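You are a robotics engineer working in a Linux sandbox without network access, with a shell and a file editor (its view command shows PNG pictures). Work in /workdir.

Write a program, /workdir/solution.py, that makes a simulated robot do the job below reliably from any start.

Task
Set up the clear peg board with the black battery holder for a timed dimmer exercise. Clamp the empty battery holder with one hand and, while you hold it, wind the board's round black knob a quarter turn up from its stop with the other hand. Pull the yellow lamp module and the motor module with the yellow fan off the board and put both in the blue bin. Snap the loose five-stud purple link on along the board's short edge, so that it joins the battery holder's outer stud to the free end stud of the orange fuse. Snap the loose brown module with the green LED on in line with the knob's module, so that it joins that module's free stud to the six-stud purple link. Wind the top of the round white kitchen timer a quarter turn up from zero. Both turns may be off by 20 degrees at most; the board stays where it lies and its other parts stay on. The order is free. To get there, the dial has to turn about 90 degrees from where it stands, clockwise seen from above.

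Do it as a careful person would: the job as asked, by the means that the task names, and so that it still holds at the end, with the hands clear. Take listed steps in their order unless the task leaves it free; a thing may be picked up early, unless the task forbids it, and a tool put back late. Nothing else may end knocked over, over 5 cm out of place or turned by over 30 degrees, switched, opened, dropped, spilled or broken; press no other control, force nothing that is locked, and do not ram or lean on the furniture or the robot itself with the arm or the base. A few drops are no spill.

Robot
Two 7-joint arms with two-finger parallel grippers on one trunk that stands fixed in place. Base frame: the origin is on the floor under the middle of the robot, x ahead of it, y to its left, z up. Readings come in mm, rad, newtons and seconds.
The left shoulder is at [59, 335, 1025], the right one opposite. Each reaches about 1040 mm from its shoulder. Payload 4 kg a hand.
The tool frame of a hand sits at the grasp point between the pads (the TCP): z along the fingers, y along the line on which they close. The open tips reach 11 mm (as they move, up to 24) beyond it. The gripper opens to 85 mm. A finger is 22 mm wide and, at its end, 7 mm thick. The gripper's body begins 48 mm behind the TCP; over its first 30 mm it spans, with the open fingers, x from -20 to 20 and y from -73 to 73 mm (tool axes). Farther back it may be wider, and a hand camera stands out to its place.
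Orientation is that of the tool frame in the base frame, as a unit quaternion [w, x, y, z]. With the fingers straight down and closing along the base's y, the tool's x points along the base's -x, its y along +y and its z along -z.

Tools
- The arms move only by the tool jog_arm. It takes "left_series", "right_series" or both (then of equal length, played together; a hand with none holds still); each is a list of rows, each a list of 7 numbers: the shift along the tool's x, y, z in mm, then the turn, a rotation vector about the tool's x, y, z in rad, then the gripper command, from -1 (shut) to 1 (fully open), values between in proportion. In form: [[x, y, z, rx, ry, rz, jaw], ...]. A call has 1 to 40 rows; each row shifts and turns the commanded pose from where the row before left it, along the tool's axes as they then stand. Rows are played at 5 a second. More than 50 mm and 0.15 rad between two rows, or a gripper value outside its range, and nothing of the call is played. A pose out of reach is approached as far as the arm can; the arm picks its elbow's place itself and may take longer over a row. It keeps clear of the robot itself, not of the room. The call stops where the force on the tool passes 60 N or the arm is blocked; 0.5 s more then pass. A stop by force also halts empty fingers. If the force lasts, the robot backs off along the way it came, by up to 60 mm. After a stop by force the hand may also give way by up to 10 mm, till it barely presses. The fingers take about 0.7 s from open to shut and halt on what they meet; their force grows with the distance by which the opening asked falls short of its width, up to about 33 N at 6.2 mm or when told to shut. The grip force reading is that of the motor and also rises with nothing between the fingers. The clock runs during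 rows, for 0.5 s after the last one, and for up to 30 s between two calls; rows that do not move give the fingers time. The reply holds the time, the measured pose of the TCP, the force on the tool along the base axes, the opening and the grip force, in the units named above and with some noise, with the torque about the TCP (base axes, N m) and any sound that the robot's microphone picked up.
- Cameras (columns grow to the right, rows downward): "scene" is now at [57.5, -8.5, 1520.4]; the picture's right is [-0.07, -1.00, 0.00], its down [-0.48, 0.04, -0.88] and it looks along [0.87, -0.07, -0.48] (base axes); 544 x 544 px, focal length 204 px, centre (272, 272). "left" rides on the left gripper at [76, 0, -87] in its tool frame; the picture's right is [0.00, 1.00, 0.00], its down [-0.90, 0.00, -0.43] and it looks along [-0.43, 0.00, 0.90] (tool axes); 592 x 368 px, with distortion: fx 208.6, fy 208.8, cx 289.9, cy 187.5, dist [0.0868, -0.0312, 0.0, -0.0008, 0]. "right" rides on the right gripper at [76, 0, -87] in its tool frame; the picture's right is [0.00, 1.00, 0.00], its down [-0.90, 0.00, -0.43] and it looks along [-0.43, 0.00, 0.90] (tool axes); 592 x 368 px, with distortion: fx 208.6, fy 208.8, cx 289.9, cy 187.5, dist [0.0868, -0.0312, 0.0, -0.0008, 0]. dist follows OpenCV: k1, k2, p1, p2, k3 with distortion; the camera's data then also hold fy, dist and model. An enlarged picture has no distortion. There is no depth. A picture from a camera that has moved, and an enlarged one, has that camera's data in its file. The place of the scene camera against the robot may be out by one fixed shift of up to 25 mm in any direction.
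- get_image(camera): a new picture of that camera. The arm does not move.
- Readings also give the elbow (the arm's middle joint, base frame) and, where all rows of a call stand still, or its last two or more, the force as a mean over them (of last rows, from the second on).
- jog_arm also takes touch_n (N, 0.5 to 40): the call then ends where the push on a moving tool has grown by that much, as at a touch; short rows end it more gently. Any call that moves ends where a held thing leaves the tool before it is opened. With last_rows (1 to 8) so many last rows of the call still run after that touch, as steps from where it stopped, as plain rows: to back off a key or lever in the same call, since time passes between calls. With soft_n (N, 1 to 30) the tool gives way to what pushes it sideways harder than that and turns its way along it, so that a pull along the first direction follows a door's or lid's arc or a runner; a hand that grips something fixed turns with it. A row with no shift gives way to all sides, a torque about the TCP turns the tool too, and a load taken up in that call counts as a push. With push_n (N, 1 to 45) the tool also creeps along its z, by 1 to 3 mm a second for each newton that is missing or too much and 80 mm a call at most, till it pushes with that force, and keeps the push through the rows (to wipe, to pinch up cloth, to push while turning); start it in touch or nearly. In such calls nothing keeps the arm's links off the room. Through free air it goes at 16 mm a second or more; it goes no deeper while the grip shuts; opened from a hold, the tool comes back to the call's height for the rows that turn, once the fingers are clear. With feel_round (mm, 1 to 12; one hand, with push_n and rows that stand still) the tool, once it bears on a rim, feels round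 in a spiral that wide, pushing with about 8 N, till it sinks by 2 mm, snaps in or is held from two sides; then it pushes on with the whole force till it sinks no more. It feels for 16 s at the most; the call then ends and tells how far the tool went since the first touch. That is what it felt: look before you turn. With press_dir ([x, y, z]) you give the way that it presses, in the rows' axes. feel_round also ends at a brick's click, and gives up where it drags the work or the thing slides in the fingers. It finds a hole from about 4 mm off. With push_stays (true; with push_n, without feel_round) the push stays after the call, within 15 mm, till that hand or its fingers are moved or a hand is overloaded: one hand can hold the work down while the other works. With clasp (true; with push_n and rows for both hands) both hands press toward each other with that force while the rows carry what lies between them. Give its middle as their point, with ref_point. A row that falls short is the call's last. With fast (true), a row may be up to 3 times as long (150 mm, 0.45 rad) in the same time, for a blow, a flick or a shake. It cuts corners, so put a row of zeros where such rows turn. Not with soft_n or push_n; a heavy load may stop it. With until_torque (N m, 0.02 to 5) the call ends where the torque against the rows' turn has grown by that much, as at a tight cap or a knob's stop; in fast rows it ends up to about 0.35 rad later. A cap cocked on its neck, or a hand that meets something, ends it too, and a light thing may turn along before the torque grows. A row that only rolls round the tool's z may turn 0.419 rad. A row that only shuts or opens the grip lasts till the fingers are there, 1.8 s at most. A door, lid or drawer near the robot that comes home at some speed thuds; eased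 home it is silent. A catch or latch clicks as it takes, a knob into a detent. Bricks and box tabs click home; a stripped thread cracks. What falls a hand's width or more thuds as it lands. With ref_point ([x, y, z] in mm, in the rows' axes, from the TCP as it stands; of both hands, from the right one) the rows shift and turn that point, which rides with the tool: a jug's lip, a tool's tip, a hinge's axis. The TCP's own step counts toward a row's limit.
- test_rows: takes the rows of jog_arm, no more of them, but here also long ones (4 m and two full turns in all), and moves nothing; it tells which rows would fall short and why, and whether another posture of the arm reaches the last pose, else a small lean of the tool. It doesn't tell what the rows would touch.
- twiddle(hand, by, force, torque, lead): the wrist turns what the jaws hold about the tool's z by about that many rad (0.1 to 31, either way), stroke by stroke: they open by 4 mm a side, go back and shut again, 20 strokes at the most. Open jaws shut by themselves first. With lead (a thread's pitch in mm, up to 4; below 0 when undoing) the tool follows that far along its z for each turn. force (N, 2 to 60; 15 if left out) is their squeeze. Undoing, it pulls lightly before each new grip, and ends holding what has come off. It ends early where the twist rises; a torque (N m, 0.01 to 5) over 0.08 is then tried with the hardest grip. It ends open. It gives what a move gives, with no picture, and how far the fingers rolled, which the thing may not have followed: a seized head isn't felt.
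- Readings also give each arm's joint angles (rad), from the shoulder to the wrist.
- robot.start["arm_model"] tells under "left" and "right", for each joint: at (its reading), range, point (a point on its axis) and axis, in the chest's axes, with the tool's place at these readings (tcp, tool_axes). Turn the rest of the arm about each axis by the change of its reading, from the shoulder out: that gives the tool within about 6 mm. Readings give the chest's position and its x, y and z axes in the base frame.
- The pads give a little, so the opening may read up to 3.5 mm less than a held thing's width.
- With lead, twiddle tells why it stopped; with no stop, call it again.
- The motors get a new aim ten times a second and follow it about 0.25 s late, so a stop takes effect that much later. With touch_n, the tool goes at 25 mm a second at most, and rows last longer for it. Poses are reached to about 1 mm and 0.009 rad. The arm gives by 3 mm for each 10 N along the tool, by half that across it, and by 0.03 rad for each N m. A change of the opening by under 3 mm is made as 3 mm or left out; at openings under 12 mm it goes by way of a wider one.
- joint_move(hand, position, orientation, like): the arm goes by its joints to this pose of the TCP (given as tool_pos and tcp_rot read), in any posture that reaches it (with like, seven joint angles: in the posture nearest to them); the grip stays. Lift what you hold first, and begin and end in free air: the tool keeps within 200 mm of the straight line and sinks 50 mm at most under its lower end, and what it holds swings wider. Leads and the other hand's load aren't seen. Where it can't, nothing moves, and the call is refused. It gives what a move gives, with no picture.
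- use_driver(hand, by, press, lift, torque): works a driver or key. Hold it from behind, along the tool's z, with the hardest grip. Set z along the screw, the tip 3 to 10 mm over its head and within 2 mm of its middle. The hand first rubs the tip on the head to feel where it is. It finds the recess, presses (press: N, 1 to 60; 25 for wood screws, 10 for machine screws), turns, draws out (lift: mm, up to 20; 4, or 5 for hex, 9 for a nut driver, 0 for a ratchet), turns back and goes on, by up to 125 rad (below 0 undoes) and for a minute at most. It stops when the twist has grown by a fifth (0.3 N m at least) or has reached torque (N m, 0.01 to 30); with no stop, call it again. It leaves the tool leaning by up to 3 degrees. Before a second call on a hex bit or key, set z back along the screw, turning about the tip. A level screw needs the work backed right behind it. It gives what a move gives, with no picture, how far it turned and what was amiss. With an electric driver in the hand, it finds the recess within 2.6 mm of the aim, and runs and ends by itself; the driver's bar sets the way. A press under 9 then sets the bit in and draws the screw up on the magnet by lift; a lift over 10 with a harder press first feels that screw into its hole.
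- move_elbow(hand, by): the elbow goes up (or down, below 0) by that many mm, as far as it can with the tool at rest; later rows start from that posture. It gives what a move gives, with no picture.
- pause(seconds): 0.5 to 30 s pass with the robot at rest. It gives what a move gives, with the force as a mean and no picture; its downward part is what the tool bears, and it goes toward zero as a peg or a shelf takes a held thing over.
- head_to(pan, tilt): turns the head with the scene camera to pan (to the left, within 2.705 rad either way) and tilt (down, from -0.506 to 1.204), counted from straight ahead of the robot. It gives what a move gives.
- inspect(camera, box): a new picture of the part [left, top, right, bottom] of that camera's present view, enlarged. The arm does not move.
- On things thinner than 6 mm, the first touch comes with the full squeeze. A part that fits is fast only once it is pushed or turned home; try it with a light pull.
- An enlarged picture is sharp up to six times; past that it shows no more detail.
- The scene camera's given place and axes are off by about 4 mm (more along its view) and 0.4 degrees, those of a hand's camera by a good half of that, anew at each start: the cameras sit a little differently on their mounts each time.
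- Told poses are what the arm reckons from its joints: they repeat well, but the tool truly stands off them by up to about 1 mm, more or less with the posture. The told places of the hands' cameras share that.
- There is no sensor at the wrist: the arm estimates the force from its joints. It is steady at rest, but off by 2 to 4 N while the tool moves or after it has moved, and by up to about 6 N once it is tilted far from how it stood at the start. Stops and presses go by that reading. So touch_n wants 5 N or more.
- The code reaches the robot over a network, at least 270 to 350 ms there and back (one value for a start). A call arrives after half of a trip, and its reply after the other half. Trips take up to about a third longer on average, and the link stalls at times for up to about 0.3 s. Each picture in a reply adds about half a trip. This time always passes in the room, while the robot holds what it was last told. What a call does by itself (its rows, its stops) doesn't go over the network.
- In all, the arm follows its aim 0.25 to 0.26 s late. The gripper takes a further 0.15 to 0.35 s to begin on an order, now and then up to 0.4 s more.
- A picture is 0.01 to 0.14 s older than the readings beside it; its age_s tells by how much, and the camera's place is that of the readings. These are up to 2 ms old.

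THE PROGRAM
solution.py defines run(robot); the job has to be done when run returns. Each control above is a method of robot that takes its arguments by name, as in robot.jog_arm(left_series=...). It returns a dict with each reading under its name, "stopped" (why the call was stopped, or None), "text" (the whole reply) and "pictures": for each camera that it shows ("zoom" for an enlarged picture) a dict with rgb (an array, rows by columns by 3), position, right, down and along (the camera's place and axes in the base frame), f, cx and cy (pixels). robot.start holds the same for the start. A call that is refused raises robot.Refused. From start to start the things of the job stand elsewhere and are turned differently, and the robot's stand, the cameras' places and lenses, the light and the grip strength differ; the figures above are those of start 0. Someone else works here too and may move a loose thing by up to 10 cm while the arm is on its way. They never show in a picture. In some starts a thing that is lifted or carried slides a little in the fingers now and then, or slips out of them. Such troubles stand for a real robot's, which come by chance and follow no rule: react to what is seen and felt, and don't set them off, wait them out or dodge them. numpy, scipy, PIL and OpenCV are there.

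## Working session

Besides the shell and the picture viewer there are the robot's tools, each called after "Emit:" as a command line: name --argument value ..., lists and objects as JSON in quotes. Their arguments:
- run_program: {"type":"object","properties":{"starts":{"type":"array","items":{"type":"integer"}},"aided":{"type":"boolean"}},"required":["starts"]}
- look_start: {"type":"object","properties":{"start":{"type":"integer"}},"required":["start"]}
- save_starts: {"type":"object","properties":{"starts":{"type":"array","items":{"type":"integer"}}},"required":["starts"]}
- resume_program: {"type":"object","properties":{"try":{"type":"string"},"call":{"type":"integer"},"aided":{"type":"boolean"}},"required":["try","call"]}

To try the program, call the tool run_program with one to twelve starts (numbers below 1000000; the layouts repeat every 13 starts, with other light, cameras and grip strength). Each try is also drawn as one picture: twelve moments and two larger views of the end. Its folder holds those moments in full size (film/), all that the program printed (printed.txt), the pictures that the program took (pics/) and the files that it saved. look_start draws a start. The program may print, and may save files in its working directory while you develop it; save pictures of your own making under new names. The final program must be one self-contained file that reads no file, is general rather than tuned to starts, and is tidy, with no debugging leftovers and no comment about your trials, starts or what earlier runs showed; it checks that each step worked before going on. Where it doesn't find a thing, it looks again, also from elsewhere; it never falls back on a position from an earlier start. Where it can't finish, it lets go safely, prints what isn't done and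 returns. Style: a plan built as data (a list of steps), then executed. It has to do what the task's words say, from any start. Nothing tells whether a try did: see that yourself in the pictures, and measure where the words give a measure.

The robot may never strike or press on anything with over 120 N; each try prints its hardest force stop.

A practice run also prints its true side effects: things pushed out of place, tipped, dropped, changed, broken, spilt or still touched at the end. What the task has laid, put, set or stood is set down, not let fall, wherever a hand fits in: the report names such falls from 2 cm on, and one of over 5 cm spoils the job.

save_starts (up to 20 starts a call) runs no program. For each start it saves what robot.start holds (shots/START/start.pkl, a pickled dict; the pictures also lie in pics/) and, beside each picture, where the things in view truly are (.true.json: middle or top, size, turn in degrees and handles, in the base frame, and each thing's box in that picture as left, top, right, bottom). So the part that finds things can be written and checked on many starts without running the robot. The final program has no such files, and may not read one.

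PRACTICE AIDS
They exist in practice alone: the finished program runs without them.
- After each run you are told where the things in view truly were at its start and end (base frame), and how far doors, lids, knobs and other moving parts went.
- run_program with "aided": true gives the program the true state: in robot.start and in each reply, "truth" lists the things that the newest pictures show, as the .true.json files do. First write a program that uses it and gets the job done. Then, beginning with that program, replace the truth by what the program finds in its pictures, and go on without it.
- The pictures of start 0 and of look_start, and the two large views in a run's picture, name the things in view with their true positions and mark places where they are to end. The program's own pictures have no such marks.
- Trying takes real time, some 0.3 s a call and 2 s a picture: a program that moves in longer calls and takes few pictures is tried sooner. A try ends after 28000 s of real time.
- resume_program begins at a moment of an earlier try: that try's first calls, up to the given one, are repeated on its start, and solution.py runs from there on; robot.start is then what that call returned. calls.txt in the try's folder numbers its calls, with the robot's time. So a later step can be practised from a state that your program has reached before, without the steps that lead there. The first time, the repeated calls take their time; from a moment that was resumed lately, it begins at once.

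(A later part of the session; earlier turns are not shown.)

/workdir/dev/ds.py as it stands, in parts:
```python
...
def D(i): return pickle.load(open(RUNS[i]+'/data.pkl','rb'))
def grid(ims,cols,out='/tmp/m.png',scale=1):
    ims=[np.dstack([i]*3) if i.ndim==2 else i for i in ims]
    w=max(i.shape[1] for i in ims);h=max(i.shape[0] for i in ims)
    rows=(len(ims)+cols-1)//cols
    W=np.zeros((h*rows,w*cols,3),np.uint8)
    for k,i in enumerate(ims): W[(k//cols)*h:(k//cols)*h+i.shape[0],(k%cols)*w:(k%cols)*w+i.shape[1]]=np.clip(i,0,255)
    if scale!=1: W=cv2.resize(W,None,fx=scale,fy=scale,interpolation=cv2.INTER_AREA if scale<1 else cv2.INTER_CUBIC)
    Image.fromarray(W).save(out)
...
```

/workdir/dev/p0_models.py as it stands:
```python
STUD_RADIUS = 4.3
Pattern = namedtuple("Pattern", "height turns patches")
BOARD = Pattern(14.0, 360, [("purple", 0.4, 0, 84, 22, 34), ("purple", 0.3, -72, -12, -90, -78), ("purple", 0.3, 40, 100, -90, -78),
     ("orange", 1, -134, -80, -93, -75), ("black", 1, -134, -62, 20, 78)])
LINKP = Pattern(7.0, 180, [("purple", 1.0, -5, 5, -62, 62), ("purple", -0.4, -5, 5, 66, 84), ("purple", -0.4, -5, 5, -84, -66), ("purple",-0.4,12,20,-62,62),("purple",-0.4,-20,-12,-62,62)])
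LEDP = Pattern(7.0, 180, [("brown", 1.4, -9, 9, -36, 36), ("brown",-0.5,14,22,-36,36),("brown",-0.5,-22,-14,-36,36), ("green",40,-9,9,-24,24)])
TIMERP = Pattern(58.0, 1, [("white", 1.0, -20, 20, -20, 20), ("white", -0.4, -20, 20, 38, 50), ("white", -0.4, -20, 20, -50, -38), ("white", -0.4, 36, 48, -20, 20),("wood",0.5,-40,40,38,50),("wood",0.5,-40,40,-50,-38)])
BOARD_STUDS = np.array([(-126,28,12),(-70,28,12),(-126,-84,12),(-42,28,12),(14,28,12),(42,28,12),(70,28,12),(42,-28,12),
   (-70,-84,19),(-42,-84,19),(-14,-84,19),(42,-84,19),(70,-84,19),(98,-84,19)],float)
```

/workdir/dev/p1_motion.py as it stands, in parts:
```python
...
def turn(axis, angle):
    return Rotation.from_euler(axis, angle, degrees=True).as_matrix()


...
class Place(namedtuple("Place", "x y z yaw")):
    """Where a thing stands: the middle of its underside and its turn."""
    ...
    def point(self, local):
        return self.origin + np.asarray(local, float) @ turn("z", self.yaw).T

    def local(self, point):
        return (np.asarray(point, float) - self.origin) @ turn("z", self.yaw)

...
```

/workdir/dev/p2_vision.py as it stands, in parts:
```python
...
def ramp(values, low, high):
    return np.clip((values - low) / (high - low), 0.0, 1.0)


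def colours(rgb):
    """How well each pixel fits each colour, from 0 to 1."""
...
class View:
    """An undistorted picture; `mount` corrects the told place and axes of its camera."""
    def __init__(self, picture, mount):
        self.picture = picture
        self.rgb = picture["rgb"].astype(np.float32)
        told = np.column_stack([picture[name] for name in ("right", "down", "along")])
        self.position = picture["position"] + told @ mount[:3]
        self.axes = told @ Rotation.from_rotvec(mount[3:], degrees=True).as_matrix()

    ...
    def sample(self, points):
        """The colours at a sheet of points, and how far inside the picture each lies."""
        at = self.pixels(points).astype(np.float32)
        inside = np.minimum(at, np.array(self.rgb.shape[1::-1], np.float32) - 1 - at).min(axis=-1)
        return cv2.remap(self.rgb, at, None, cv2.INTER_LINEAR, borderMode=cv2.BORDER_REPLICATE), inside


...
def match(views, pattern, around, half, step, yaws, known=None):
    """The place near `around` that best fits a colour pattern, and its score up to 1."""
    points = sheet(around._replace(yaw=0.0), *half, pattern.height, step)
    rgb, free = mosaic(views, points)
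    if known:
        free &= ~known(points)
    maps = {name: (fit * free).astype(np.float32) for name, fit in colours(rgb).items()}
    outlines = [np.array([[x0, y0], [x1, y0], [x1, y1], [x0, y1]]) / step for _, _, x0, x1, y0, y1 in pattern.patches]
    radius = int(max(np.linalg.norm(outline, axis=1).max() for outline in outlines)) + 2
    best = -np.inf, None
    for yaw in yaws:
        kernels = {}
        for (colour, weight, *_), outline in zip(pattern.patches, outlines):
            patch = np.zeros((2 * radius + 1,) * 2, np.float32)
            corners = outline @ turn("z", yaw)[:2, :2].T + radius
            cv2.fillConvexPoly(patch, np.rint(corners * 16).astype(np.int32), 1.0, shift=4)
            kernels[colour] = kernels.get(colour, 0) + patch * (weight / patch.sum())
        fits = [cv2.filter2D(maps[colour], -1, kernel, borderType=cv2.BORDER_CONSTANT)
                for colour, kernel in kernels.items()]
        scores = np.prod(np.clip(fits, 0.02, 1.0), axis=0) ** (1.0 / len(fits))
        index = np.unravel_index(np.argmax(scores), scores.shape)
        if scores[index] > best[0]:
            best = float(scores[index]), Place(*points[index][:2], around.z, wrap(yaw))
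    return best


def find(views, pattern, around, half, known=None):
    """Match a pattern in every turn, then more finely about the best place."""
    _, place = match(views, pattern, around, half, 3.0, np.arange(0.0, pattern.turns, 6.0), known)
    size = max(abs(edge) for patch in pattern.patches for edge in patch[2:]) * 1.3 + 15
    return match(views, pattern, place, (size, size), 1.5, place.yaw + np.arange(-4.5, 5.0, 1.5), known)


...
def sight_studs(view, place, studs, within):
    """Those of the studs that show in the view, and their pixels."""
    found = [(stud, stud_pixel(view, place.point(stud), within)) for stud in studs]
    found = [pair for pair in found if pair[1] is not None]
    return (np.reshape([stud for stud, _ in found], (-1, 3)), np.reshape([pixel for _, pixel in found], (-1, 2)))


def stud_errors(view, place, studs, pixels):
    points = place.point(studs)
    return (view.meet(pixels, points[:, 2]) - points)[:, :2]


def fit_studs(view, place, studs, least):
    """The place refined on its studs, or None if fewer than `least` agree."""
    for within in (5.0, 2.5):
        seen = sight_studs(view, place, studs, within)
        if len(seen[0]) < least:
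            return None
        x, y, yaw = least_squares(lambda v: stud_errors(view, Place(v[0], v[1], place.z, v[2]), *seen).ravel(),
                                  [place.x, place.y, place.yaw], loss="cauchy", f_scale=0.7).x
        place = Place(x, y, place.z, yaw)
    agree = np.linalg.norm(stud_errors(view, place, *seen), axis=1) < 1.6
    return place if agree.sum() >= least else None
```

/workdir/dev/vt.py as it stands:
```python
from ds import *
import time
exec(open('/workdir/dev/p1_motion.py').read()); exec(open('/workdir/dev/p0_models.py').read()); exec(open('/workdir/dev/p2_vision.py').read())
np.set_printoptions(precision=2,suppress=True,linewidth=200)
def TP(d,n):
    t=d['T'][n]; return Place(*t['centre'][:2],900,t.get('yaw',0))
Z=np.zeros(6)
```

View /tmp/m.png

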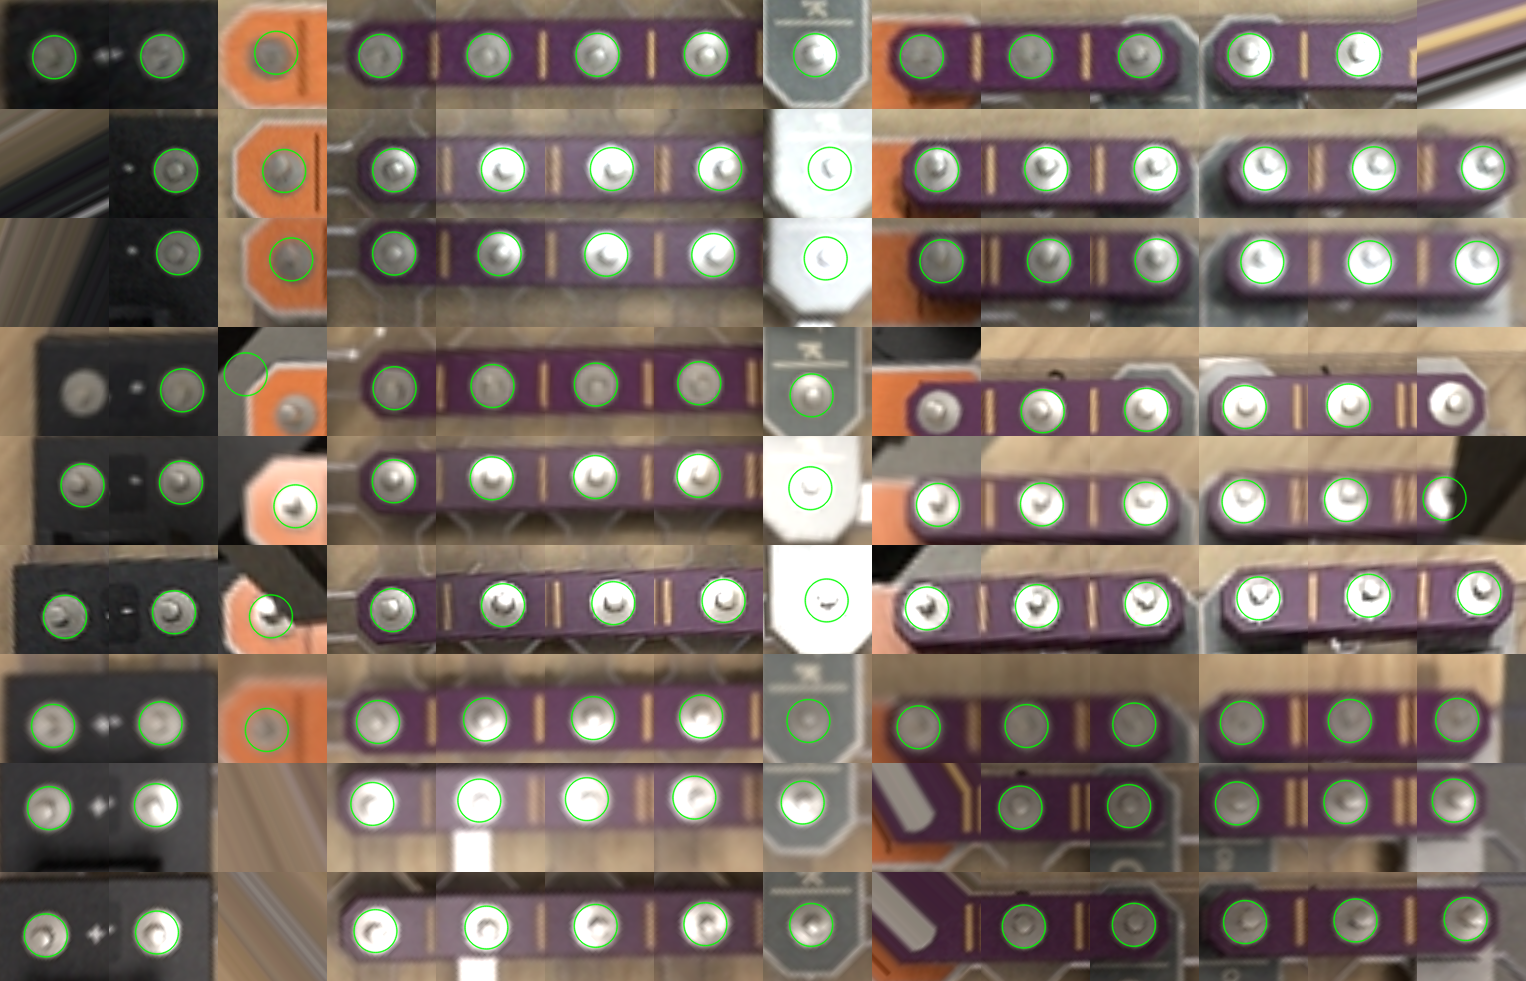

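```bash
cd /workdir/dev; cat >> p2_vision.py <<'E'


def adjust(sightings, board, doubt):
    """The camera's mount correction and the board's place that best explain the sighted studs.

    `doubt` tells how far the six parts of the mount and the four of the place may be out.
    """
    doubt = np.array(doubt, float)

    def split(values):
        return values[:6] * doubt[:6], Place(*(np.array(board) + values[6:] * doubt[6:]))

    def errors(values):
        mount, place = split(values)
        misses = np.concatenate([stud_errors(View(picture, mount), place, studs, pixels).ravel()
                                 for picture, studs, pixels in sightings]) / 0.6
        return np.concatenate([np.arcsinh(misses), values])

    return split(least_squares(errors, np.zeros(10)).x)
E
sed -i 's/        self.picture = picture\n        self.rgb = picture\["rgb"\].astype(np.float32)/X/' p2_vision.py
python3 - <<'E'
s=open('/workdir/dev/p2_vision.py').read()
s=s.replace('''        self.rgb = picture["rgb"].astype(np.float32)
''','''        self.rgb = picture["rgb"]
''').replace('''        return cv2.remap(self.rgb, at, None, cv2.INTER_LINEAR, borderMode=cv2.BORDER_REPLICATE), inside''','''        rgb = cv2.remap(self.rgb, at, None, cv2.INTER_LINEAR, borderMode=cv2.BORDER_REPLICATE)
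        return rgb.astype(np.float32), inside''')
open('/workdir/dev/p2_vision.py','w').write(s)
E
cat > /tmp/t4.py <<'E'
import sys; sys.path.insert(0,'/workdir/dev')
from vt import *
from collections import defaultdict
R=defaultdict(list); M={}
for i in range(13):
    d=D(i); T=TP(d,'practice board')
    for h in ('left','right'):
        S=[]; t=time.time(); o=[]
        for s in d['shots']:
            if s['tag']=='board' and s['cam']==h:
                v=View(s['pic'],Z); sc,P=find([v],BOARD,Place(T.x+20,T.y-20,900,0),(200,200)); F=fit_studs(v,P,BOARD_STUDS,6)
                if F is None: o.append('%.2f FAIL'%sc); continue
                st,px=sight_studs(v,F,BOARD_STUDS,2.5); S.append((s['pic'],st,px)); o.append('%.2f %2d'%(sc,len(st))); B=F
        m,B1=adjust(S,B,[2.5]*3+[0.25]*3+[50,50,30,20])
        m2,B2=adjust(S,B,[2.5]*3+[0.25]*3+[50,50,0.01,20]); M[i,h]=(m2,B2)
        e=np.vstack([stud_errors(View(p,m2),B2,st,px) for p,st,px in S])
        for p,st,px in S:
            v=View(p,m2)
            for a,b in zip(st,stud_errors(v,B2,st,px)):
                ray=B2.point(a)-v.position; R[tuple(a)].append([*(b@turn('z',B2.yaw)[:2,:2]),*(B2.local(B2.origin+ray)[:2]/-ray[2])])
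        print(i,h[0],' '.join(o),'| free z %.1f'%(B1.z-900),'| B',np.array(B2)-T,'mount',m2,'med %.2f'%np.median(np.linalg.norm(e,axis=1)),'%.1fs'%(time.time()-t))
pickle.dump({k:(v[0],tuple(v[1])) for k,v in M.items()},open('/workdir/dev/mounts.pkl','wb'))
for k,v in R.items():
    v=np.array(v); v=v[np.linalg.norm(v[:,:2],axis=1)<1.5]; A=np.zeros((2*len(v),3)); A[0::2,0]=1; A[1::2,1]=1; A[:,2]=v[:,2:].ravel()
    print(k,len(v),np.linalg.lstsq(A,v[:,:2].ravel(),rcond=None)[0])
E
python3 /tmp/t4.py | sed 's/np.float64//g'
```

```text
0 l 0.65 13 0.63 14 0.49 13 | free z 0.0 | B [ 0.68 -0.95  0.   -0.16] mount [-0.75 -1.07 -0.47 -0.01 -0.06 -0.02] med 0.17 2.6s
0 r 0.63 14 0.39 13 0.22 FAIL | free z -2.8 | B [-1.42  0.35 -0.    0.11] mount [-0.56 -1.22 -3.61  0.13 -0.08 -0.02] med 0.16 2.7s
1 l 0.67 13 0.66 14 0.53 13 | free z -2.2 | B [ 0.57 -1.03 -0.   -0.07] mount [-2.8   1.12 -1.96  0.06 -0.08 -0.01] med 0.19 2.8s
1 r 0.69 14 0.35 13 0.22 12 | free z -3.2 | B [-0.27 -1.19 -0.   -0.26] mount [-0.51  0.78 -3.14 -0.01  0.1   0.  ] med 0.12 2.5s
2 l 0.69 14 0.60 13 0.20 12 | free z -2.2 | B [ 0.61 -0.54 -0.    0.4 ] mount [-2.22  1.76 -1.5  -0.02  0.04  0.04] med 0.13 2.3s
2 r 0.69 14 0.30 FAIL 0.61 12 | free z 1.0 | B [-0.25 -0.84  0.    0.29] mount [ 0.16 -0.29  0.94 -0.06  0.16  0.07] med 0.09 2.3s
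3 l 0.41 13 0.17 FAIL 0.51 12 | free z -2.2 | B [-0.33 -0.91 -0.    0.16] mount [-0.04  0.11 -2.3  -0.06 -0.06 -0.03] med 0.13 2.4s
3 r 0.19 FAIL 0.59 12 0.66 14 | free z -1.2 | B [ 0.33  0.25 -0.    0.2 ] mount [-0.52  0.23 -1.21 -0.09 -0.12 -0.05] med 0.14 2.4sTraceback (most recent call last):
  File "/tmp/t4.py", line 14, in <module>
    m,B1=adjust(S,B,[2.5]*3+[0.25]*3+[50,50,30,20])
         ~~~~~~^^^^^^^^^^^^^^^^^^^^^^^^^^^^^^^^^^^^
  File "<string>", line 174, in adjust
    return func(*args, **kwargs)
    vector_fun = VectorFunction(
        fun_wrapped,
    ...<6 lines>...
        workers=workers
    )
    self._update_fun()
    ~~~~~~~~~~~~~~~~^^
    self.f = self.fun_wrapped(xp_copy(self.x))
             ~~~~~~~~~~~~~~~~^^^^^^^^^^^^^^^^^
    return np.atleast_1d(self.fun(x))
                         ~~~~~~~~^^^
    return self.f(x, *self.args, **self.kwargs)
           ~~~~~~^^^^^^^^^^^^^^^^^^^^^^^^^^^^^^
  File "<string>", line 170, in errors
ValueError: need at least one array to concatenate
```

```bash
cd /workdir/dev; python3 - <<'E'
s=open('p2_vision.py').read()
s=s.replace('''        scores = np.prod(np.clip(fits, 0.02, 1.0), axis=0) ** (1.0 / len(fits))
''','''        scores = np.mean(fits, axis=0) if pattern.partly else np.sqrt(np.prod(np.clip(fits, 0.0, 1.0), axis=0))
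''')
open('p2_vision.py','w').write(s)
E
cat > p0_models.py <<'E'
STUD_RADIUS = 4.3
Pattern = namedtuple("Pattern", "height turns partly patches")
BOARD = Pattern(14.0, 360, True, [("purple", 0.7, 0, 84, 22, 34), ("purple", 0.6, -72, -12, -90, -78), ("purple", 0.6, 40, 100, -90, -78),("purple", 0.2, -48, -28, 22, 34),
     ("orange", 0.7, -134, -80, -93, -75), ("black", 0.4, -134, -62, 20, 78)])
LINKP = Pattern(7.0, 180, True, [("purple", 1.0, -5, 5, -62, 62), ("purple", -0.4, -5, 5, 66, 84), ("purple", -0.4, -5, 5, -84, -66), ("purple",-0.4,12,20,-62,62),("purple",-0.4,-20,-12,-62,62)])
LEDP = Pattern(7.0, 180, False, [("brown", 1.4, -9, 9, -36, 36), ("brown",-0.5,14,22,-36,36),("brown",-0.5,-22,-14,-36,36), ("green",40,-9,9,-24,24)])
TIMERP = Pattern(58.0, 1, False, [("white", 1.0, -20, 20, -20, 20), ("white", -0.4, -20, 20, 38, 50), ("white", -0.4, -20, 20, -50, -38), ("white", -0.4, 36, 48, -20, 20),("wood",0.5,-40,40,38,50),("wood",0.5,-40,40,-50,-38)])
BOARD_STUDS = np.array([(-126,28,12),(-70,28,12),(-126,-84,12),(-42,28,12),(14,28,12),(42,28,12),(70,28,12),(42,-28,12),
   (-70,-84,19),(-42,-84,19),(-14,-84,19),(42,-84,19),(70,-84,19),(98,-84,19)],float)
E
python3 /tmp/t4.py | sed 's/np.float64//g'
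```

```text
0 l 0.64 13 0.59 14 0.50 13 | free z 0.0 | B [ 0.68 -0.95  0.   -0.16] mount [-0.75 -1.07 -0.47 -0.01 -0.06 -0.02] med 0.17 2.7s
0 r 0.61 14 0.48 13 0.35 13 | free z -2.9 | B [-1.36  0.25 -0.    0.14] mount [-0.78 -1.29 -3.81  0.13 -0.   -0.02] med 0.14 2.1s
1 l 0.64 13 0.63 14 0.57 13 | free z -2.2 | B [ 0.58 -1.03 -0.   -0.07] mount [-2.7   1.15 -1.93  0.07 -0.1  -0.02] med 0.18 2.1s
1 r 0.66 14 0.53 13 0.40 12 | free z -3.2 | B [-0.27 -1.19 -0.   -0.25] mount [-0.51  0.78 -3.14 -0.01  0.1   0.  ] med 0.12 2.0s
2 l 0.68 14 0.64 13 0.44 12 | free z -2.2 | B [ 0.61 -0.54 -0.    0.4 ] mount [-2.22  1.75 -1.5  -0.03  0.04  0.04] med 0.14 1.7s
2 r 0.67 14 0.44 12 0.56 12 | free z 1.3 | B [-0.34 -0.92  0.    0.3 ] mount [-0.   -0.59  0.94 -0.11  0.2   0.09] med 0.22 1.9s
3 l 0.59 13 0.41 12 0.50 12 | free z -2.0 | B [-0.35 -0.84 -0.    0.17] mount [ 0.08 -0.17 -2.34 -0.12 -0.07 -0.04] med 0.16 1.7s
3 r 0.42 12 0.54 12 0.63 14 | free z -1.2 | B [ 0.25  0.18 -0.    0.22] mount [-0.64  0.19 -1.21 -0.1  -0.11 -0.04] med 0.13 2.0sTraceback (most recent call last):
  File "/tmp/t4.py", line 14, in <module>
    m,B1=adjust(S,B,[2.5]*3+[0.25]*3+[50,50,30,20])
         ~~~~~~^^^^^^^^^^^^^^^^^^^^^^^^^^^^^^^^^^^^
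  File "<string>", line 174, in adjust
    return func(*args, **kwargs)
    vector_fun = VectorFunction(
        fun_wrapped,
    ...<6 lines>...
        workers=workers
    )
    self._update_fun()
    ~~~~~~~~~~~~~~~~^^
    self.f = self.fun_wrapped(xp_copy(self.x))
             ~~~~~~~~~~~~~~~~^^^^^^^^^^^^^^^^^
    return np.atleast_1d(self.fun(x))
                         ~~~~~~~~^^^
    return self.f(x, *self.args, **self.kwargs)
           ~~~~~~^^^^^^^^^^^^^^^^^^^^^^^^^^^^^^
  File "<string>", line 170, in errors
ValueError: need at least one array to concatenate
```

```bash
cd /workdir/dev; cat > /tmp/t5.py <<'E'
import sys; sys.path.insert(0,'/workdir/dev')
from vt import *
d=D(4); T=TP(d,'practice board'); print(T); ims=[]
for s in d['shots']:
    if s['tag']=='board':
        v=View(s['pic'],Z); sc,P=find([v],BOARD,Place(T.x+20,T.y-20,900,0),(200,200)); F=fit_studs(v,P,BOARD_STUDS,6)
        st,px=sight_studs(v,P,BOARD_STUDS,5.); print(sc,np.array(P)-T,F is not None); print(np.c_[st,stud_errors(v,P,st,px)].T.round(1))
E
python3 /tmp/t5.py
```

```text
Place(x=467.0, y=28.0, z=900, yaw=-43.0)
0.5845439434051514 [ 8.  -0.5  0.  -0.5] False
[[-126.   -70.  -126.   -42.   -70.   -42.   -14.    42. ]
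 [  28.    28.   -84.    28.   -84.   -84.   -84.   -84. ]
 [  12.    12.    12.    12.    19.    19.    19.    19. ]
 [  -3.    -4.7   -0.4   -5.6   -1.8   -2.6   -3.4   -5. ]
 [  -2.5   -1.     1.1   -0.4    2.5    3.1    3.8    5.2]]
0.5348613858222961 [ 3.5 -2.   0.  -2. ] False
[[-126.   -70.  -126.   -42.    14.    42.    42.   -70.   -42.   -14. ]
 [  28.    28.   -84.    28.    28.    28.   -28.   -84.   -84.   -84. ]
 [  12.    12.    12.    12.    12.    12.    12.    19.    19.    19. ]
 [  -3.4   -4.1    1.3   -4.3   -5.    -5.4   -2.9    0.8    0.4    0.1]
 [  -2.9   -0.3   -1.7    0.9    3.5    4.8    5.2    1.     2.2    3.6]]
0.44287028908729553 [ 2.  -2.   0.  -0.5] False
[[-126.   -70.  -126.   -42.    14.    42.    70.    42.   -70.   -42.   -14.    42.    70. ]
 [  28.    28.   -84.    28.    28.    28.    28.   -28.   -84.   -84.   -84.   -84.   -84. ]
 [  12.    12.    12.    12.    12.    12.    12.    12.    19.    19.    19.    19.    19. ]
 [   0.5   -1.1    3.3   -1.9   -3.6   -4.4   -5.2   -2.9    1.8    1.1    0.5   -1.2   -2.2]
 [  -3.2   -1.8   -0.1   -1.1    0.3    1.     1.8    2.7    1.6    2.4    3.2    4.7    5.6]]
0.5668861865997314 [ 2.  -3.5  0.  -0.5] True
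[[-126.   -70.  -126.   -42.    14.    42.    70.    42.   -70.   -42.   -14.    42.    70. ]
 [  28.    28.   -84.    28.    28.    28.    28.   -28.   -84.   -84.   -84.   -84.   -84. ]
 [  12.    12.    12.    12.    12.    12.    12.    12.    19.    19.    19.    19.    19. ]
 [   0.1    0.     2.1    0.    -0.1   -0.1   -0.1   -0.6   -1.6   -1.5   -1.4   -1.3   -1.3]
 [   2.4    1.9    3.4    1.7    1.3    1.1    0.9    0.9    2.2    1.8    1.5    0.9    0.6]]
0.4458114802837372 [ 3.5 -2.   0.  -0.5] True
[[-126.   -70.  -126.   -42.    14.    42.    70.    42.   -70.   -42.   -14.    42.    70.    98. ]
 [  28.    28.   -84.    28.    28.    28.    28.   -28.   -84.   -84.   -84.   -84.   -84.   -84. ]
 [  12.    12.    12.    12.    12.    12.    12.    12.    19.    19.    19.    19.    19.    19. ]
 [  -0.5   -0.8   -1.6   -0.9   -1.    -0.9   -0.8   -1.6   -2.1   -2.1   -2.1   -2.1   -2.2   -2.1]
 [   2.5    2.2    3.3    2.     1.4    1.1    0.8    1.     2.3    2.     1.8    0.9    0.5    0.1]]
0.5669534206390381 [ 0.5 -0.5  0.  -0.5] True
[[-70.  -42.   14.   42.   70.   42.  -70.  -42.  -14.   42.   70.   98. ]
 [ 28.   28.   28.   28.   28.  -28.  -84.  -84.  -84.  -84.  -84.  -84. ]
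 [ 12.   12.   12.   12.   12.   12.   19.   19.   19.   19.   19.   19. ]
 [  0.1   0.1   0.2   0.2   0.2  -0.6  -0.8  -0.9  -0.9  -1.   -0.9  -0.9]
 [  1.5   1.3   0.9   0.6   0.3   0.7   1.6   1.3   1.    0.7   0.5   0.2]]
```

```bash
cd /workdir/dev; python3 - <<'E'
s=open('p2_vision.py').read()
a=s.index('def fit_studs'); b=s.index('def adjust')
s=s[:a]+'''def fit_studs(view, place, studs, least, height_doubt=0.1):
    """The place refined on its studs, or None if fewer than `least` agree."""
    level = place.z

    def errors(values):
        return np.append(stud_errors(view, Place(*values), *seen), (values[2] - level) / height_doubt)

    for within in (5.0, 4.0, 2.5):
        seen = sight_studs(view, place, studs, within)
        if len(seen[0]) < least:
            return None
        place = Place(*least_squares(errors, place, loss="soft_l1", f_scale=0.5).x)
    agree = np.linalg.norm(stud_errors(view, place, *seen), axis=1) < 1.6
    return place if agree.sum() >= least else None


'''+s[b:]
open('p2_vision.py','w').write(s)
E
sed -i 's/fit_studs(v,P,BOARD_STUDS,6)/fit_studs(v,P,BOARD_STUDS,6,30)/; s/\[2.5\]\*3+\[0.25\]\*3/[2.5,2.5,5]+[0.25]*3/g' /tmp/t4.py; python3 /tmp/t4.py | sed 's/np.float64//g'
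```

```text
0 l 0.64 13 0.59 14 0.50 13 | free z 0.9 | B [ 0.68 -0.96  0.11 -0.16] mount [-0.74 -1.03 -0.57 -0.01 -0.06 -0.02] med 0.16 2.1s
0 r 0.61 14 0.48 13 0.35 13 | free z -0.7 | B [-1.35  0.26 -2.84  0.14] mount [-0.79 -2.54 -1.3   0.13  0.   -0.02] med 0.17 2.1s
1 l 0.64 13 0.63 14 0.57 13 | free z -2.3 | B [ 0.57 -1.03 -2.27 -0.07] mount [-2.75  0.2   0.08  0.07 -0.09 -0.01] med 0.19 2.5s
1 r 0.66 14 0.53 13 0.40 13 | free z -2.8 | B [-0.26 -1.18 -3.54 -0.25] mount [-0.53 -0.67  0.03  0.01  0.1  -0.  ] med 0.13 1.8s
2 l 0.68 14 0.64 13 0.44 12 | free z -2.9 | B [ 0.61 -0.54 -2.34  0.4 ] mount [-2.23  0.79  0.6  -0.02  0.04  0.04] med 0.14 1.9s
2 r 0.67 14 0.44 12 0.56 12 | free z 1.7 | B [-0.34 -0.92  0.67  0.3 ] mount [ 0.01 -0.32  0.34 -0.11  0.19  0.09] med 0.22 1.6s
3 l 0.59 13 0.41 12 0.50 12 | free z -1.2 | B [-0.34 -0.84 -2.2   0.17] mount [ 0.06 -1.05 -0.37 -0.1  -0.07 -0.03] med 0.15 1.6s
3 r 0.42 12 0.54 12 0.63 14 | free z -1.0 | B [ 0.26  0.19 -1.26  0.22] mount [-0.65 -0.33 -0.08 -0.1  -0.11 -0.04] med 0.13 2.3s
4 l 0.58 14 0.53 14 0.44 14 | free z -5.2 | B [ 0.82  0.02 -8.87 -0.59] mount [ 0.25 -3.91 -1.46 -0.07  0.01  0.  ] med 0.15 2.0s
4 r 0.57 12 0.45 14 0.57 12 | free z 0.6 | B [ 0.99 -0.9   1.18 -0.91] mount [ 0.31  1.27  0.95 -0.03 -0.18 -0.09] med 0.15 2.2s
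5 l 0.60 12 0.55 13 0.54 12 | free z 5.3 | B [-0.6   1.03  5.84 -0.19] mount [-0.65  0.66  0.67 -0.13  0.03  0.02] med 0.16 1.7s
5 r 0.49 12 0.58 12 0.61 14 | free z -1.9 | B [ 0.92  1.1  -1.06 -0.15] mount [ 1.4   0.84  0.41 -0.11 -0.01 -0.02] med 0.16 1.7s
6 l 0.67 13 0.67 14 0.61 13 | free z 1.9 | B [-1.6  -0.41  2.55  0.09] mount [ 1.62  0.78  0.29  0.08  0.1  -0.02] med 0.15 1.8s
6 r 0.59 14 0.49 13 0.37 13 | free z -6.2 | B [ 0.09  1.25 -6.91  0.1 ] mount [-1.3  -0.89 -0.22 -0.1   0.04  0.03] med 0.11 2.0s
7 l 0.67 14 0.61 13 0.40 FAIL | free z -2.7 | B [ 1.81  0.06 -1.37 -0.53] mount [ 0.64  1.59  0.83 -0.09  0.08  0.03] med 0.08 1.9s
7 r 0.63 13 0.45 12 0.57 12 | free z 0.7 | B [ 0.79 -1.51  1.38 -0.6 ] mount [ 0.39  1.    0.78 -0.08  0.07  0.03] med 0.08 1.9s
8 l 0.60 12 0.62 13 0.56 13 | free z 1.5 | B [-1.5  -0.57  2.38  0.46] mount [-0.87  1.42  1.15 -0.21 -0.03 -0.01] med 0.23 2.1s
8 r 0.64 14 0.50 13 0.37 12 | free z -0.5 | B [-0.73  0.25 -1.03  0.67] mount [-2.29 -0.59 -0.23 -0.06 -0.09 -0.05] med 0.18 1.6s
9 l 0.69 13 0.65 14 0.60 13 | free z 2.2 | B [-0.06  0.07  1.52  0.39] mount [-0.45  0.12  0.58 -0.11 -0.21 -0.1 ] med 0.18 1.7s
9 r 0.67 14 0.55 13 0.38 13 | free z 2.3 | B [-0.83  0.15 -1.44  0.33] mount [ 1.64 -4.19 -1.67  0.14  0.25  0.09] med 0.24 1.7s
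10 l 0.65 13 0.55 12 0.57 14 | free z -1.4 | B [ 0.36  1.2  -0.22 -0.08] mount [ 0.89  1.07  0.66 -0.19  0.09  0.03] med 0.17 2.4s
10 r 0.59 13 0.43 13 0.57 13 | free z -0.9 | B [ 0.17  0.06 -2.18 -0.35] mount [-0.6  -0.89  0.11 -0.24  0.03  0.01] med 0.15 2.3s
11 l 0.65 13 0.69 14 0.59 13 | free z -1.5 | B [ 0.7  -0.35 -2.16 -0.04] mount [-0.47 -1.44 -0.85  0.07  0.02  0.01] med 0.25 1.6s
11 r 0.68 14 0.57 14 0.49 12 | free z -1.9 | B [ 0.43 -0.86 -2.48  0.02] mount [ 0.38 -0.97 -0.46 -0.05 -0.11 -0.06] med 0.14 1.8s
12 l 0.61 13 0.62 14 0.56 13 | free z -1.5 | B [-0.41  0.84 -2.35 -0.06] mount [-0.93 -0.62  0.    0.05 -0.16 -0.07] med 0.17 1.9s
12 r 0.66 14 0.55 14 0.51 13 | free z 2.9 | B [0.47 0.15 1.39 0.22] mount [ 2.6  -1.98 -0.98 -0.08  0.2   0.07] med 0.15 2.6s
((-126.0), (28.0), (12.0)) 56 [-0.02  0.08 -0.3 ]
((-70.0), (28.0), (12.0)) 77 [ 0.01  0.05 -0.19]
((-126.0), (-84.0), (12.0)) 52 [ 0.14 -0.11  0.09]
((-42.0), (28.0), (12.0)) 77 [ 0.    0.05 -0.23]
((14.0), (28.0), (12.0)) 77 [ 0.    0.03 -0.16]
((42.0), (28.0), (12.0)) 77 [-0.01  0.03 -0.2 ]
((70.0), (28.0), (12.0)) 77 [-0.03  0.03 -0.3 ]
((42.0), (-28.0), (12.0)) 76 [ 0.09  0.06 -0.22]
((-70.0), (-84.0), (19.0)) 70 [-0.02  0.1   0.23]
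((-42.0), (-84.0), (19.0)) 77 [-0.02  0.1   0.33]
((-14.0), (-84.0), (19.0)) 77 [-0.02  0.09  0.32]
((42.0), (-84.0), (19.0)) 77 [-0.02  0.07  0.23]
((70.0), (-84.0), (19.0)) 72 [-0.02  0.06  0.19]
((98.0), (-84.0), (19.0)) 61 [0.01 0.04 0.06]
```

```bash
cd /workdir/dev; sed -i 's/,19)/,19.4)/g' p0_models.py; sed -i 's/m2,B2=adjust(S,B,/m2,B2=adjust(S,B._replace(z=900),/' /tmp/t4.py; python3 /tmp/t4.py >/dev/null; cat >> p0_models.py <<'E'
def block(x0, x1, y0, y1, z0, z1):
    return np.array([(x, y, z) for x in (x0, x1) for y in (y0, y1) for z in (z0, z1)], float)
def drum(*rings):
    angles = np.radians(np.arange(0, 360, 7.5))
    return np.array([(r * math.cos(a), r * math.sin(a), z) for r, z in rings for a in angles])
BIN_SHAPE = [block(-74, -68, -117, 115, 0, 125), block(68, 74, -117, 115, 0, 125), block(-74, 74, 103, 115, 0, 125), block(-74,74,-117,115,0,65)]
DIAL_SHAPE = [drum((31, 35.5), (31, 52), (29.5, 57), (26, 60), (22, 61))]
E
cat > /tmp/t6.py <<'E'
import sys; sys.path.insert(0,'/workdir/dev')
from vt import *
M=pickle.load(open('/workdir/dev/mounts.pkl','rb')); ims=[]
for i in (0,2,3,4,5,10):
    d=D(i)
    for tag,n,SH in (('spares bin'+'z','spares bin',BIN_SHAPE),('dialz','dial',DIAL_SHAPE)):
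        s=[s for s in d['shots'] if s['tag']==tag][0]; v=View(s['pic'],M[i,s['cam']][0]); im=np.clip(v.rgb*1.4,0,255).astype(np.uint8).copy()
        for part in SH:
            cv2.polylines(im,[np.rint(cv2.convexHull(v.pixels(TP(d,n).point(part)).astype(np.float32))*16).astype(np.int32)],True,(0,255,0),1,cv2.LINE_AA,4)
        ims.append(im)
grid(ims[0::2]+ims[1::2][:3],3)
E
python3 /tmp/t6.py
```

```text
(no output)
```

View /tmp/m.png

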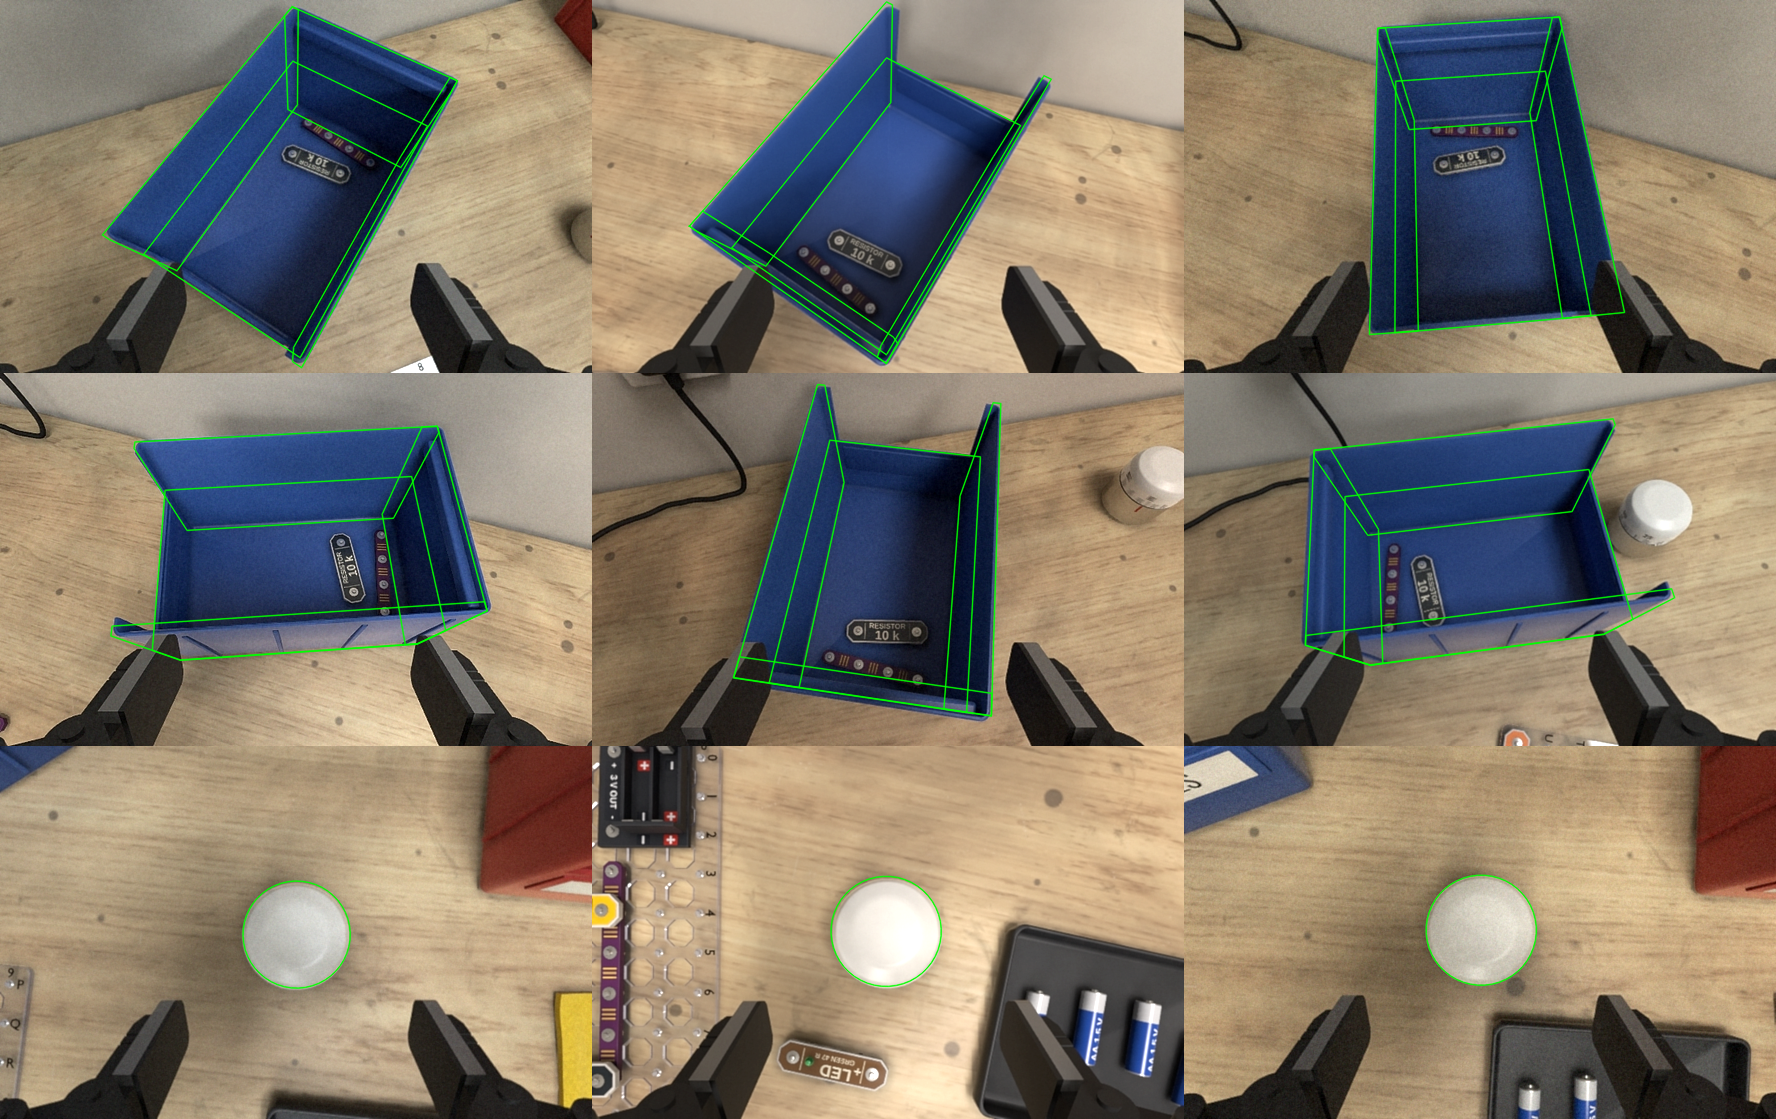

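```bash
cd /workdir/dev; cat >> p2_vision.py <<'E'


def outline(view, place, shape, scale=1.0):
    """The pixels that a shape of convex pieces covers."""
    mask = np.zeros([int(size * scale) for size in view.rgb.shape[:2]], np.uint8)
    for piece in shape:
        corners = (view.pixels(place.point(piece)) + 0.5) * scale - 0.5
        hull = cv2.convexHull(np.rint(np.clip(corners, -5e3, 5e3) * 16).astype(np.int32))
        cv2.fillConvexPoly(mask, hull, 1, shift=4)
    return mask


def fit_outline(views, colour, shape, starts, first_step):
    """The place at which a shape best covers its colour, and how well its rim fits, up to 1."""
    def evidence(view):
        rgb = cv2.GaussianBlur(view.rgb.astype(np.float32), (0, 0), 0.8)
        fits = colours(rgb)
        return fits[colour] - (1 - fits[colour]) * ramp(rgb.max(axis=-1), 45, 70)

    def climb(place, steps, scale):
        images = [cv2.resize(image, [int(size * scale) for size in image.shape[::-1]], interpolation=cv2.INTER_AREA)
                  for image in evidences]

        def cover(trial):
            return sum(float(image[outline(view, trial, shape, scale) > 0].sum()) for view, image in zip(views, images))

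        best = cover(place), place
        for step in steps:
            for _ in range(12):
                trial = max((cover(moved), moved) for moved in (Place(*(best[1] + step * move)) for move in moves))
                if trial[0] <= best[0]:
                    break
                best = trial
        return best

    evidences = [evidence(view) for view in views]
    moves = np.array([[1, 0, 0, 0], [0, 1, 0, 0], [0, 0, 0, 0.5]])[:2 if len(shape) == 1 else 3]
    moves = np.vstack([moves, -moves])
    _, place = max(climb(start, [first_step, first_step / 2, first_step / 4], 0.35) for start in starts)
    _, place = climb(place, [4.0, 2.0, 1.0, 0.5], 1.0)
    within, without = [], []
    for view, image in zip(views, evidences):
        mask, ring = outline(view, place, shape), np.ones((13, 13), np.uint8)
        within += [image[(mask > 0) & (cv2.erode(mask, ring) == 0)]]
        without += [image[(mask == 0) & (cv2.dilate(mask, ring) > 0)]]
    within, without = np.concatenate(within), np.concatenate(without)
    return (within.mean() - without.mean()) / 2 if min(len(within), len(without)) > 200 else 0.0, place
E
cat >> p0_models.py <<'E'
BINP = Pattern(60.0, 1, False, [("blue", 1.0, -80, 80, -70, 70), ("wood",0.5,-150,0,150,200),("wood",0.5,-150,0,-200,-150)])
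REDP = Pattern(60.0, 1, False, [("red", 1.0, -80, 80, -70, 70), ("wood",1,-150,0,150,200)])
LINK_STUDS=np.array([(0,y,7) for y in range(-56,57,28)],float); LED_STUDS=np.array([(0,-28,7),(0,28,7)],float)
E
cat > /tmp/t7.py <<'E'
import sys; sys.path.insert(0,'/workdir/dev')
from vt import *
M=pickle.load(open('/workdir/dev/mounts.pkl','rb')); ims=[]
def e(P,T,m=360): return 'None' if P is None else '%4.1f %4.1f %4.1f'%(P.x-T.x,P.y-T.y,(P.yaw-T.yaw+m/2)%m-m/2)
for i in range(13):
    d=D(i); t=time.time(); V=[View(s['pic'],Z) for s in d['shots'][1:7]]; A=Place(680,0,900,0); o=[]
    sc,P=find(V,BOARD,A,(400,650)); v=max(V,key=lambda v:v.sample(P.point(BOARD_STUDS)[None])[1].min())
    F=fit_studs(v,P,BOARD_STUDS,6,30); st,px=sight_studs(v,F,BOARD_STUDS,2.5); B=Place(*M[i,'left'][1])
    sh=B.point(st).mean(0)-F.point(st).mean(0)
    m,_=adjust([(v.picture,st,px)],B,[20,20,20,.4,.4,.4,.01,.01,.01,.01]); V=[View(s['pic'],m) for s in d['shots'][1:7]]
    sc,P=match(V,BINP,A,(400,650),6.,[0]); T=TP(d,'spares bin')
    W=sorted(V,key=lambda v:-outline(v,P,BIN_SHAPE).sum())[:2]
    q,Q=fit_outline(W,'blue',BIN_SHAPE,[P._replace(yaw=y) for y in range(0,360,45)],24.); o.append('%d bin %.2f %.2f %s'%(len(st),sc,q,e(Q,T)))
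    s=[s for s in d['shots'] if s['tag']=='spares binz'][0]; v=View(s['pic'],M[i,s['cam']][0])
    q,Q=fit_outline([v],'blue',BIN_SHAPE,[Q,Q._replace(yaw=Q.yaw+180)],16.); o.append('%.2f %s'%(q,e(Q,T)))
    sc,P=find(V,TIMERP,A,(400,650)); T=TP(d,'dial'); W=sorted(V,key=lambda v:-outline(v,P,DIAL_SHAPE).sum())[:1]
    q,Q=fit_outline(W,'white',DIAL_SHAPE,[P],8.); o.append('dial %.2f %s'%(q,e(Q,T)[:9]))
    s=[s for s in d['shots'] if s['tag']=='dialz'][0]; v=View(s['pic'],M[i,s['cam']][0])
    q,Q=fit_outline([v],'white',DIAL_SHAPE,[Q],8.); o.append('%.2f %s'%(q,e(Q,T)[:9]))
    for n,p,S,l in (('five-stud link',LINKP,LINK_STUDS,4),('green led module',LEDP,LED_STUDS,2)):
        s=[s for s in d['shots'] if s['tag']==n+'z'][0]; v=View(s['pic'],M[i,s['cam']][0]); T=TP(d,n)
        sc,P=find([v],p,T._replace(x=T.x+10),(120,120)); o.append('%.2f %s'%(sc,e(fit_studs(v,P,S,l),T,180)))
    print(i,' | '.join(o),'%.0fs'%(time.time()-t))
E
python3 /tmp/t7.py
```

```text
/tmp/t7.py:12: RuntimeWarning: overflow encountered in scalar negative
  W=sorted(V,key=lambda v:-outline(v,P,BIN_SHAPE).sum())[:2]
/tmp/t7.py:16: RuntimeWarning: overflow encountered in scalar negative
  sc,P=find(V,TIMERP,A,(400,650)); T=TP(d,'dial'); W=sorted(V,key=lambda v:-outline(v,P,DIAL_SHAPE).sum())[:1]
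Traceback (most recent call last):
  File "/tmp/t7.py", line 21, in <module>
    s=[s for s in d['shots'] if s['tag']==n+'z'][0]; v=View(s['pic'],M[i,s['cam']][0]); T=TP(d,n)
      ~~~~~~~~~~~~~~~~~~~~~~~~~~~~~~~~~~~~~~~~~~^^^
IndexError: list index out of range
```

```bash
cd /workdir/dev; python3 - <<'E'
s=open('/tmp/t7.py').read()
s=s.replace("-outline(v,P,BIN_SHAPE).sum()","-int(outline(v,P,BIN_SHAPE).sum())").replace("-outline(v,P,DIAL_SHAPE).sum()","-int(outline(v,P,DIAL_SHAPE).sum())")
s=s.replace("        s=[s for s in d['shots'] if s['tag']==n+'z'][0];","        if not any(s['tag']==n+'z' for s in d['shots']): continue\n        s=[s for s in d['shots'] if s['tag']==n+'z'][0];")
open('/tmp/t7.py','w').write(s)
E
python3 /tmp/t7.py
```

```text
0 14 bin 1.00 0.74 10.0 -2.0  0.0 | 0.92  0.0 -1.0 -0.2 | dial 0.76  1.0 -2.5 | 0.83 -1.5  0.0 | 0.69 -0.8  0.5  0.1 3s
1 12 bin 1.00 0.62  6.5 -3.0  1.0 | 0.90  1.0 -1.0  0.2 | dial 0.81  0.0 -1.5 | 0.90 -1.0 -1.5 | 0.45  1.0 -0.9 -0.1 | 0.91 -0.6 -1.1 -0.3 3s
2 13 bin 1.00 0.74  6.0 -1.5  0.0 | 0.84 -2.5 -1.0 -0.2 | dial 0.88  0.5 -0.5 | 0.89 -1.0 -1.0 | 0.52  0.8 -0.9 -0.0 | 0.81 -0.7 -0.4 -0.2 3s
3 14 bin 0.99 0.73  6.0  0.0 -2.0 | 0.84  1.0  0.5  0.0 | dial 0.77 -0.5 -0.5 | 0.86 -0.5  0.0 | 0.43 -0.5 -0.6  0.1 | 0.82 -0.1  0.1  0.1 3s
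4 14 bin 1.00 0.69  6.0  0.5  0.0 | 0.60  2.0 -2.0  0.5 | dial 0.64 -0.5  0.0 | 0.90  0.0 -1.5 | 0.50  0.6  0.1 -0.0 | 0.88  0.6 -1.4 -0.4 2s
5 13 bin 1.00 0.72  3.5  0.0 -1.0 | 0.73 -2.5  2.0  0.0 | dial 0.84 -1.0  0.5 | 0.85  0.5  0.5 | 0.54 -0.8  1.2  0.0 | 0.84  1.0  0.8  0.1 2s
6 14 bin 1.00 0.74  4.5 -0.5 -0.2 | 0.55  1.5  0.5  0.8 | dial 0.81 -0.5 -1.0 | 0.88  0.0  1.0 | 0.44 -1.6 -0.4  0.1 | 0.81  0.3  0.8  0.1 3s
7 14 bin 1.00 0.70  6.0 -1.0  0.0 | 0.51  1.5 -3.0  0.0 | dial 0.79  0.5  0.0 | 0.81 -0.5 -2.0 | 0.43  1.4 -0.1 -0.1 | 0.88  0.3 -1.2 -0.2 3s
8 7 bin 0.98 0.72  3.5  0.5 -2.2 | 0.83 -0.5  1.5  0.2 | dial 0.77 -2.0 -0.5 | 0.89 -1.0  0.0 | 0.46 -1.6 -0.8  0.1 | 0.75 -0.8  0.5  0.3 3s
9 12 bin 1.00 0.62  4.5  1.5 -2.0 | 0.52 -1.5  1.5 -0.8 | dial 0.82 -0.5  0.0 | 0.85 -1.0  0.0 | 0.53 -0.2  0.3  0.0 | 0.81 -1.3  0.1 -0.0 3s
10 12 bin 1.00 0.64  5.5  3.0  0.8 | 0.54  0.5  2.0 -0.2 | dial 0.73  2.5  1.0 | 0.85  0.0  1.0 | 0.34  0.3  1.0  0.2 | 0.81  0.4  0.3 -0.0 3s
11 13 bin 1.00 0.66  6.5  2.0  1.0 | 0.54  0.5  0.0  0.2 | dial 0.76  0.0 -0.5 | 0.87  0.0 -1.0 | 0.51  1.0 -0.3 -0.0 | 0.88  0.5 -0.5  0.1 3s
12 14 bin 1.00 0.77  8.0  2.0 -0.8 | 0.67  0.5  2.5 -0.2 | dial 0.84 -1.0  1.0 | 0.86  0.5  0.0 | 0.43 -0.4  0.8 -0.1 | 0.86  0.4  0.3  0.2 3s
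```

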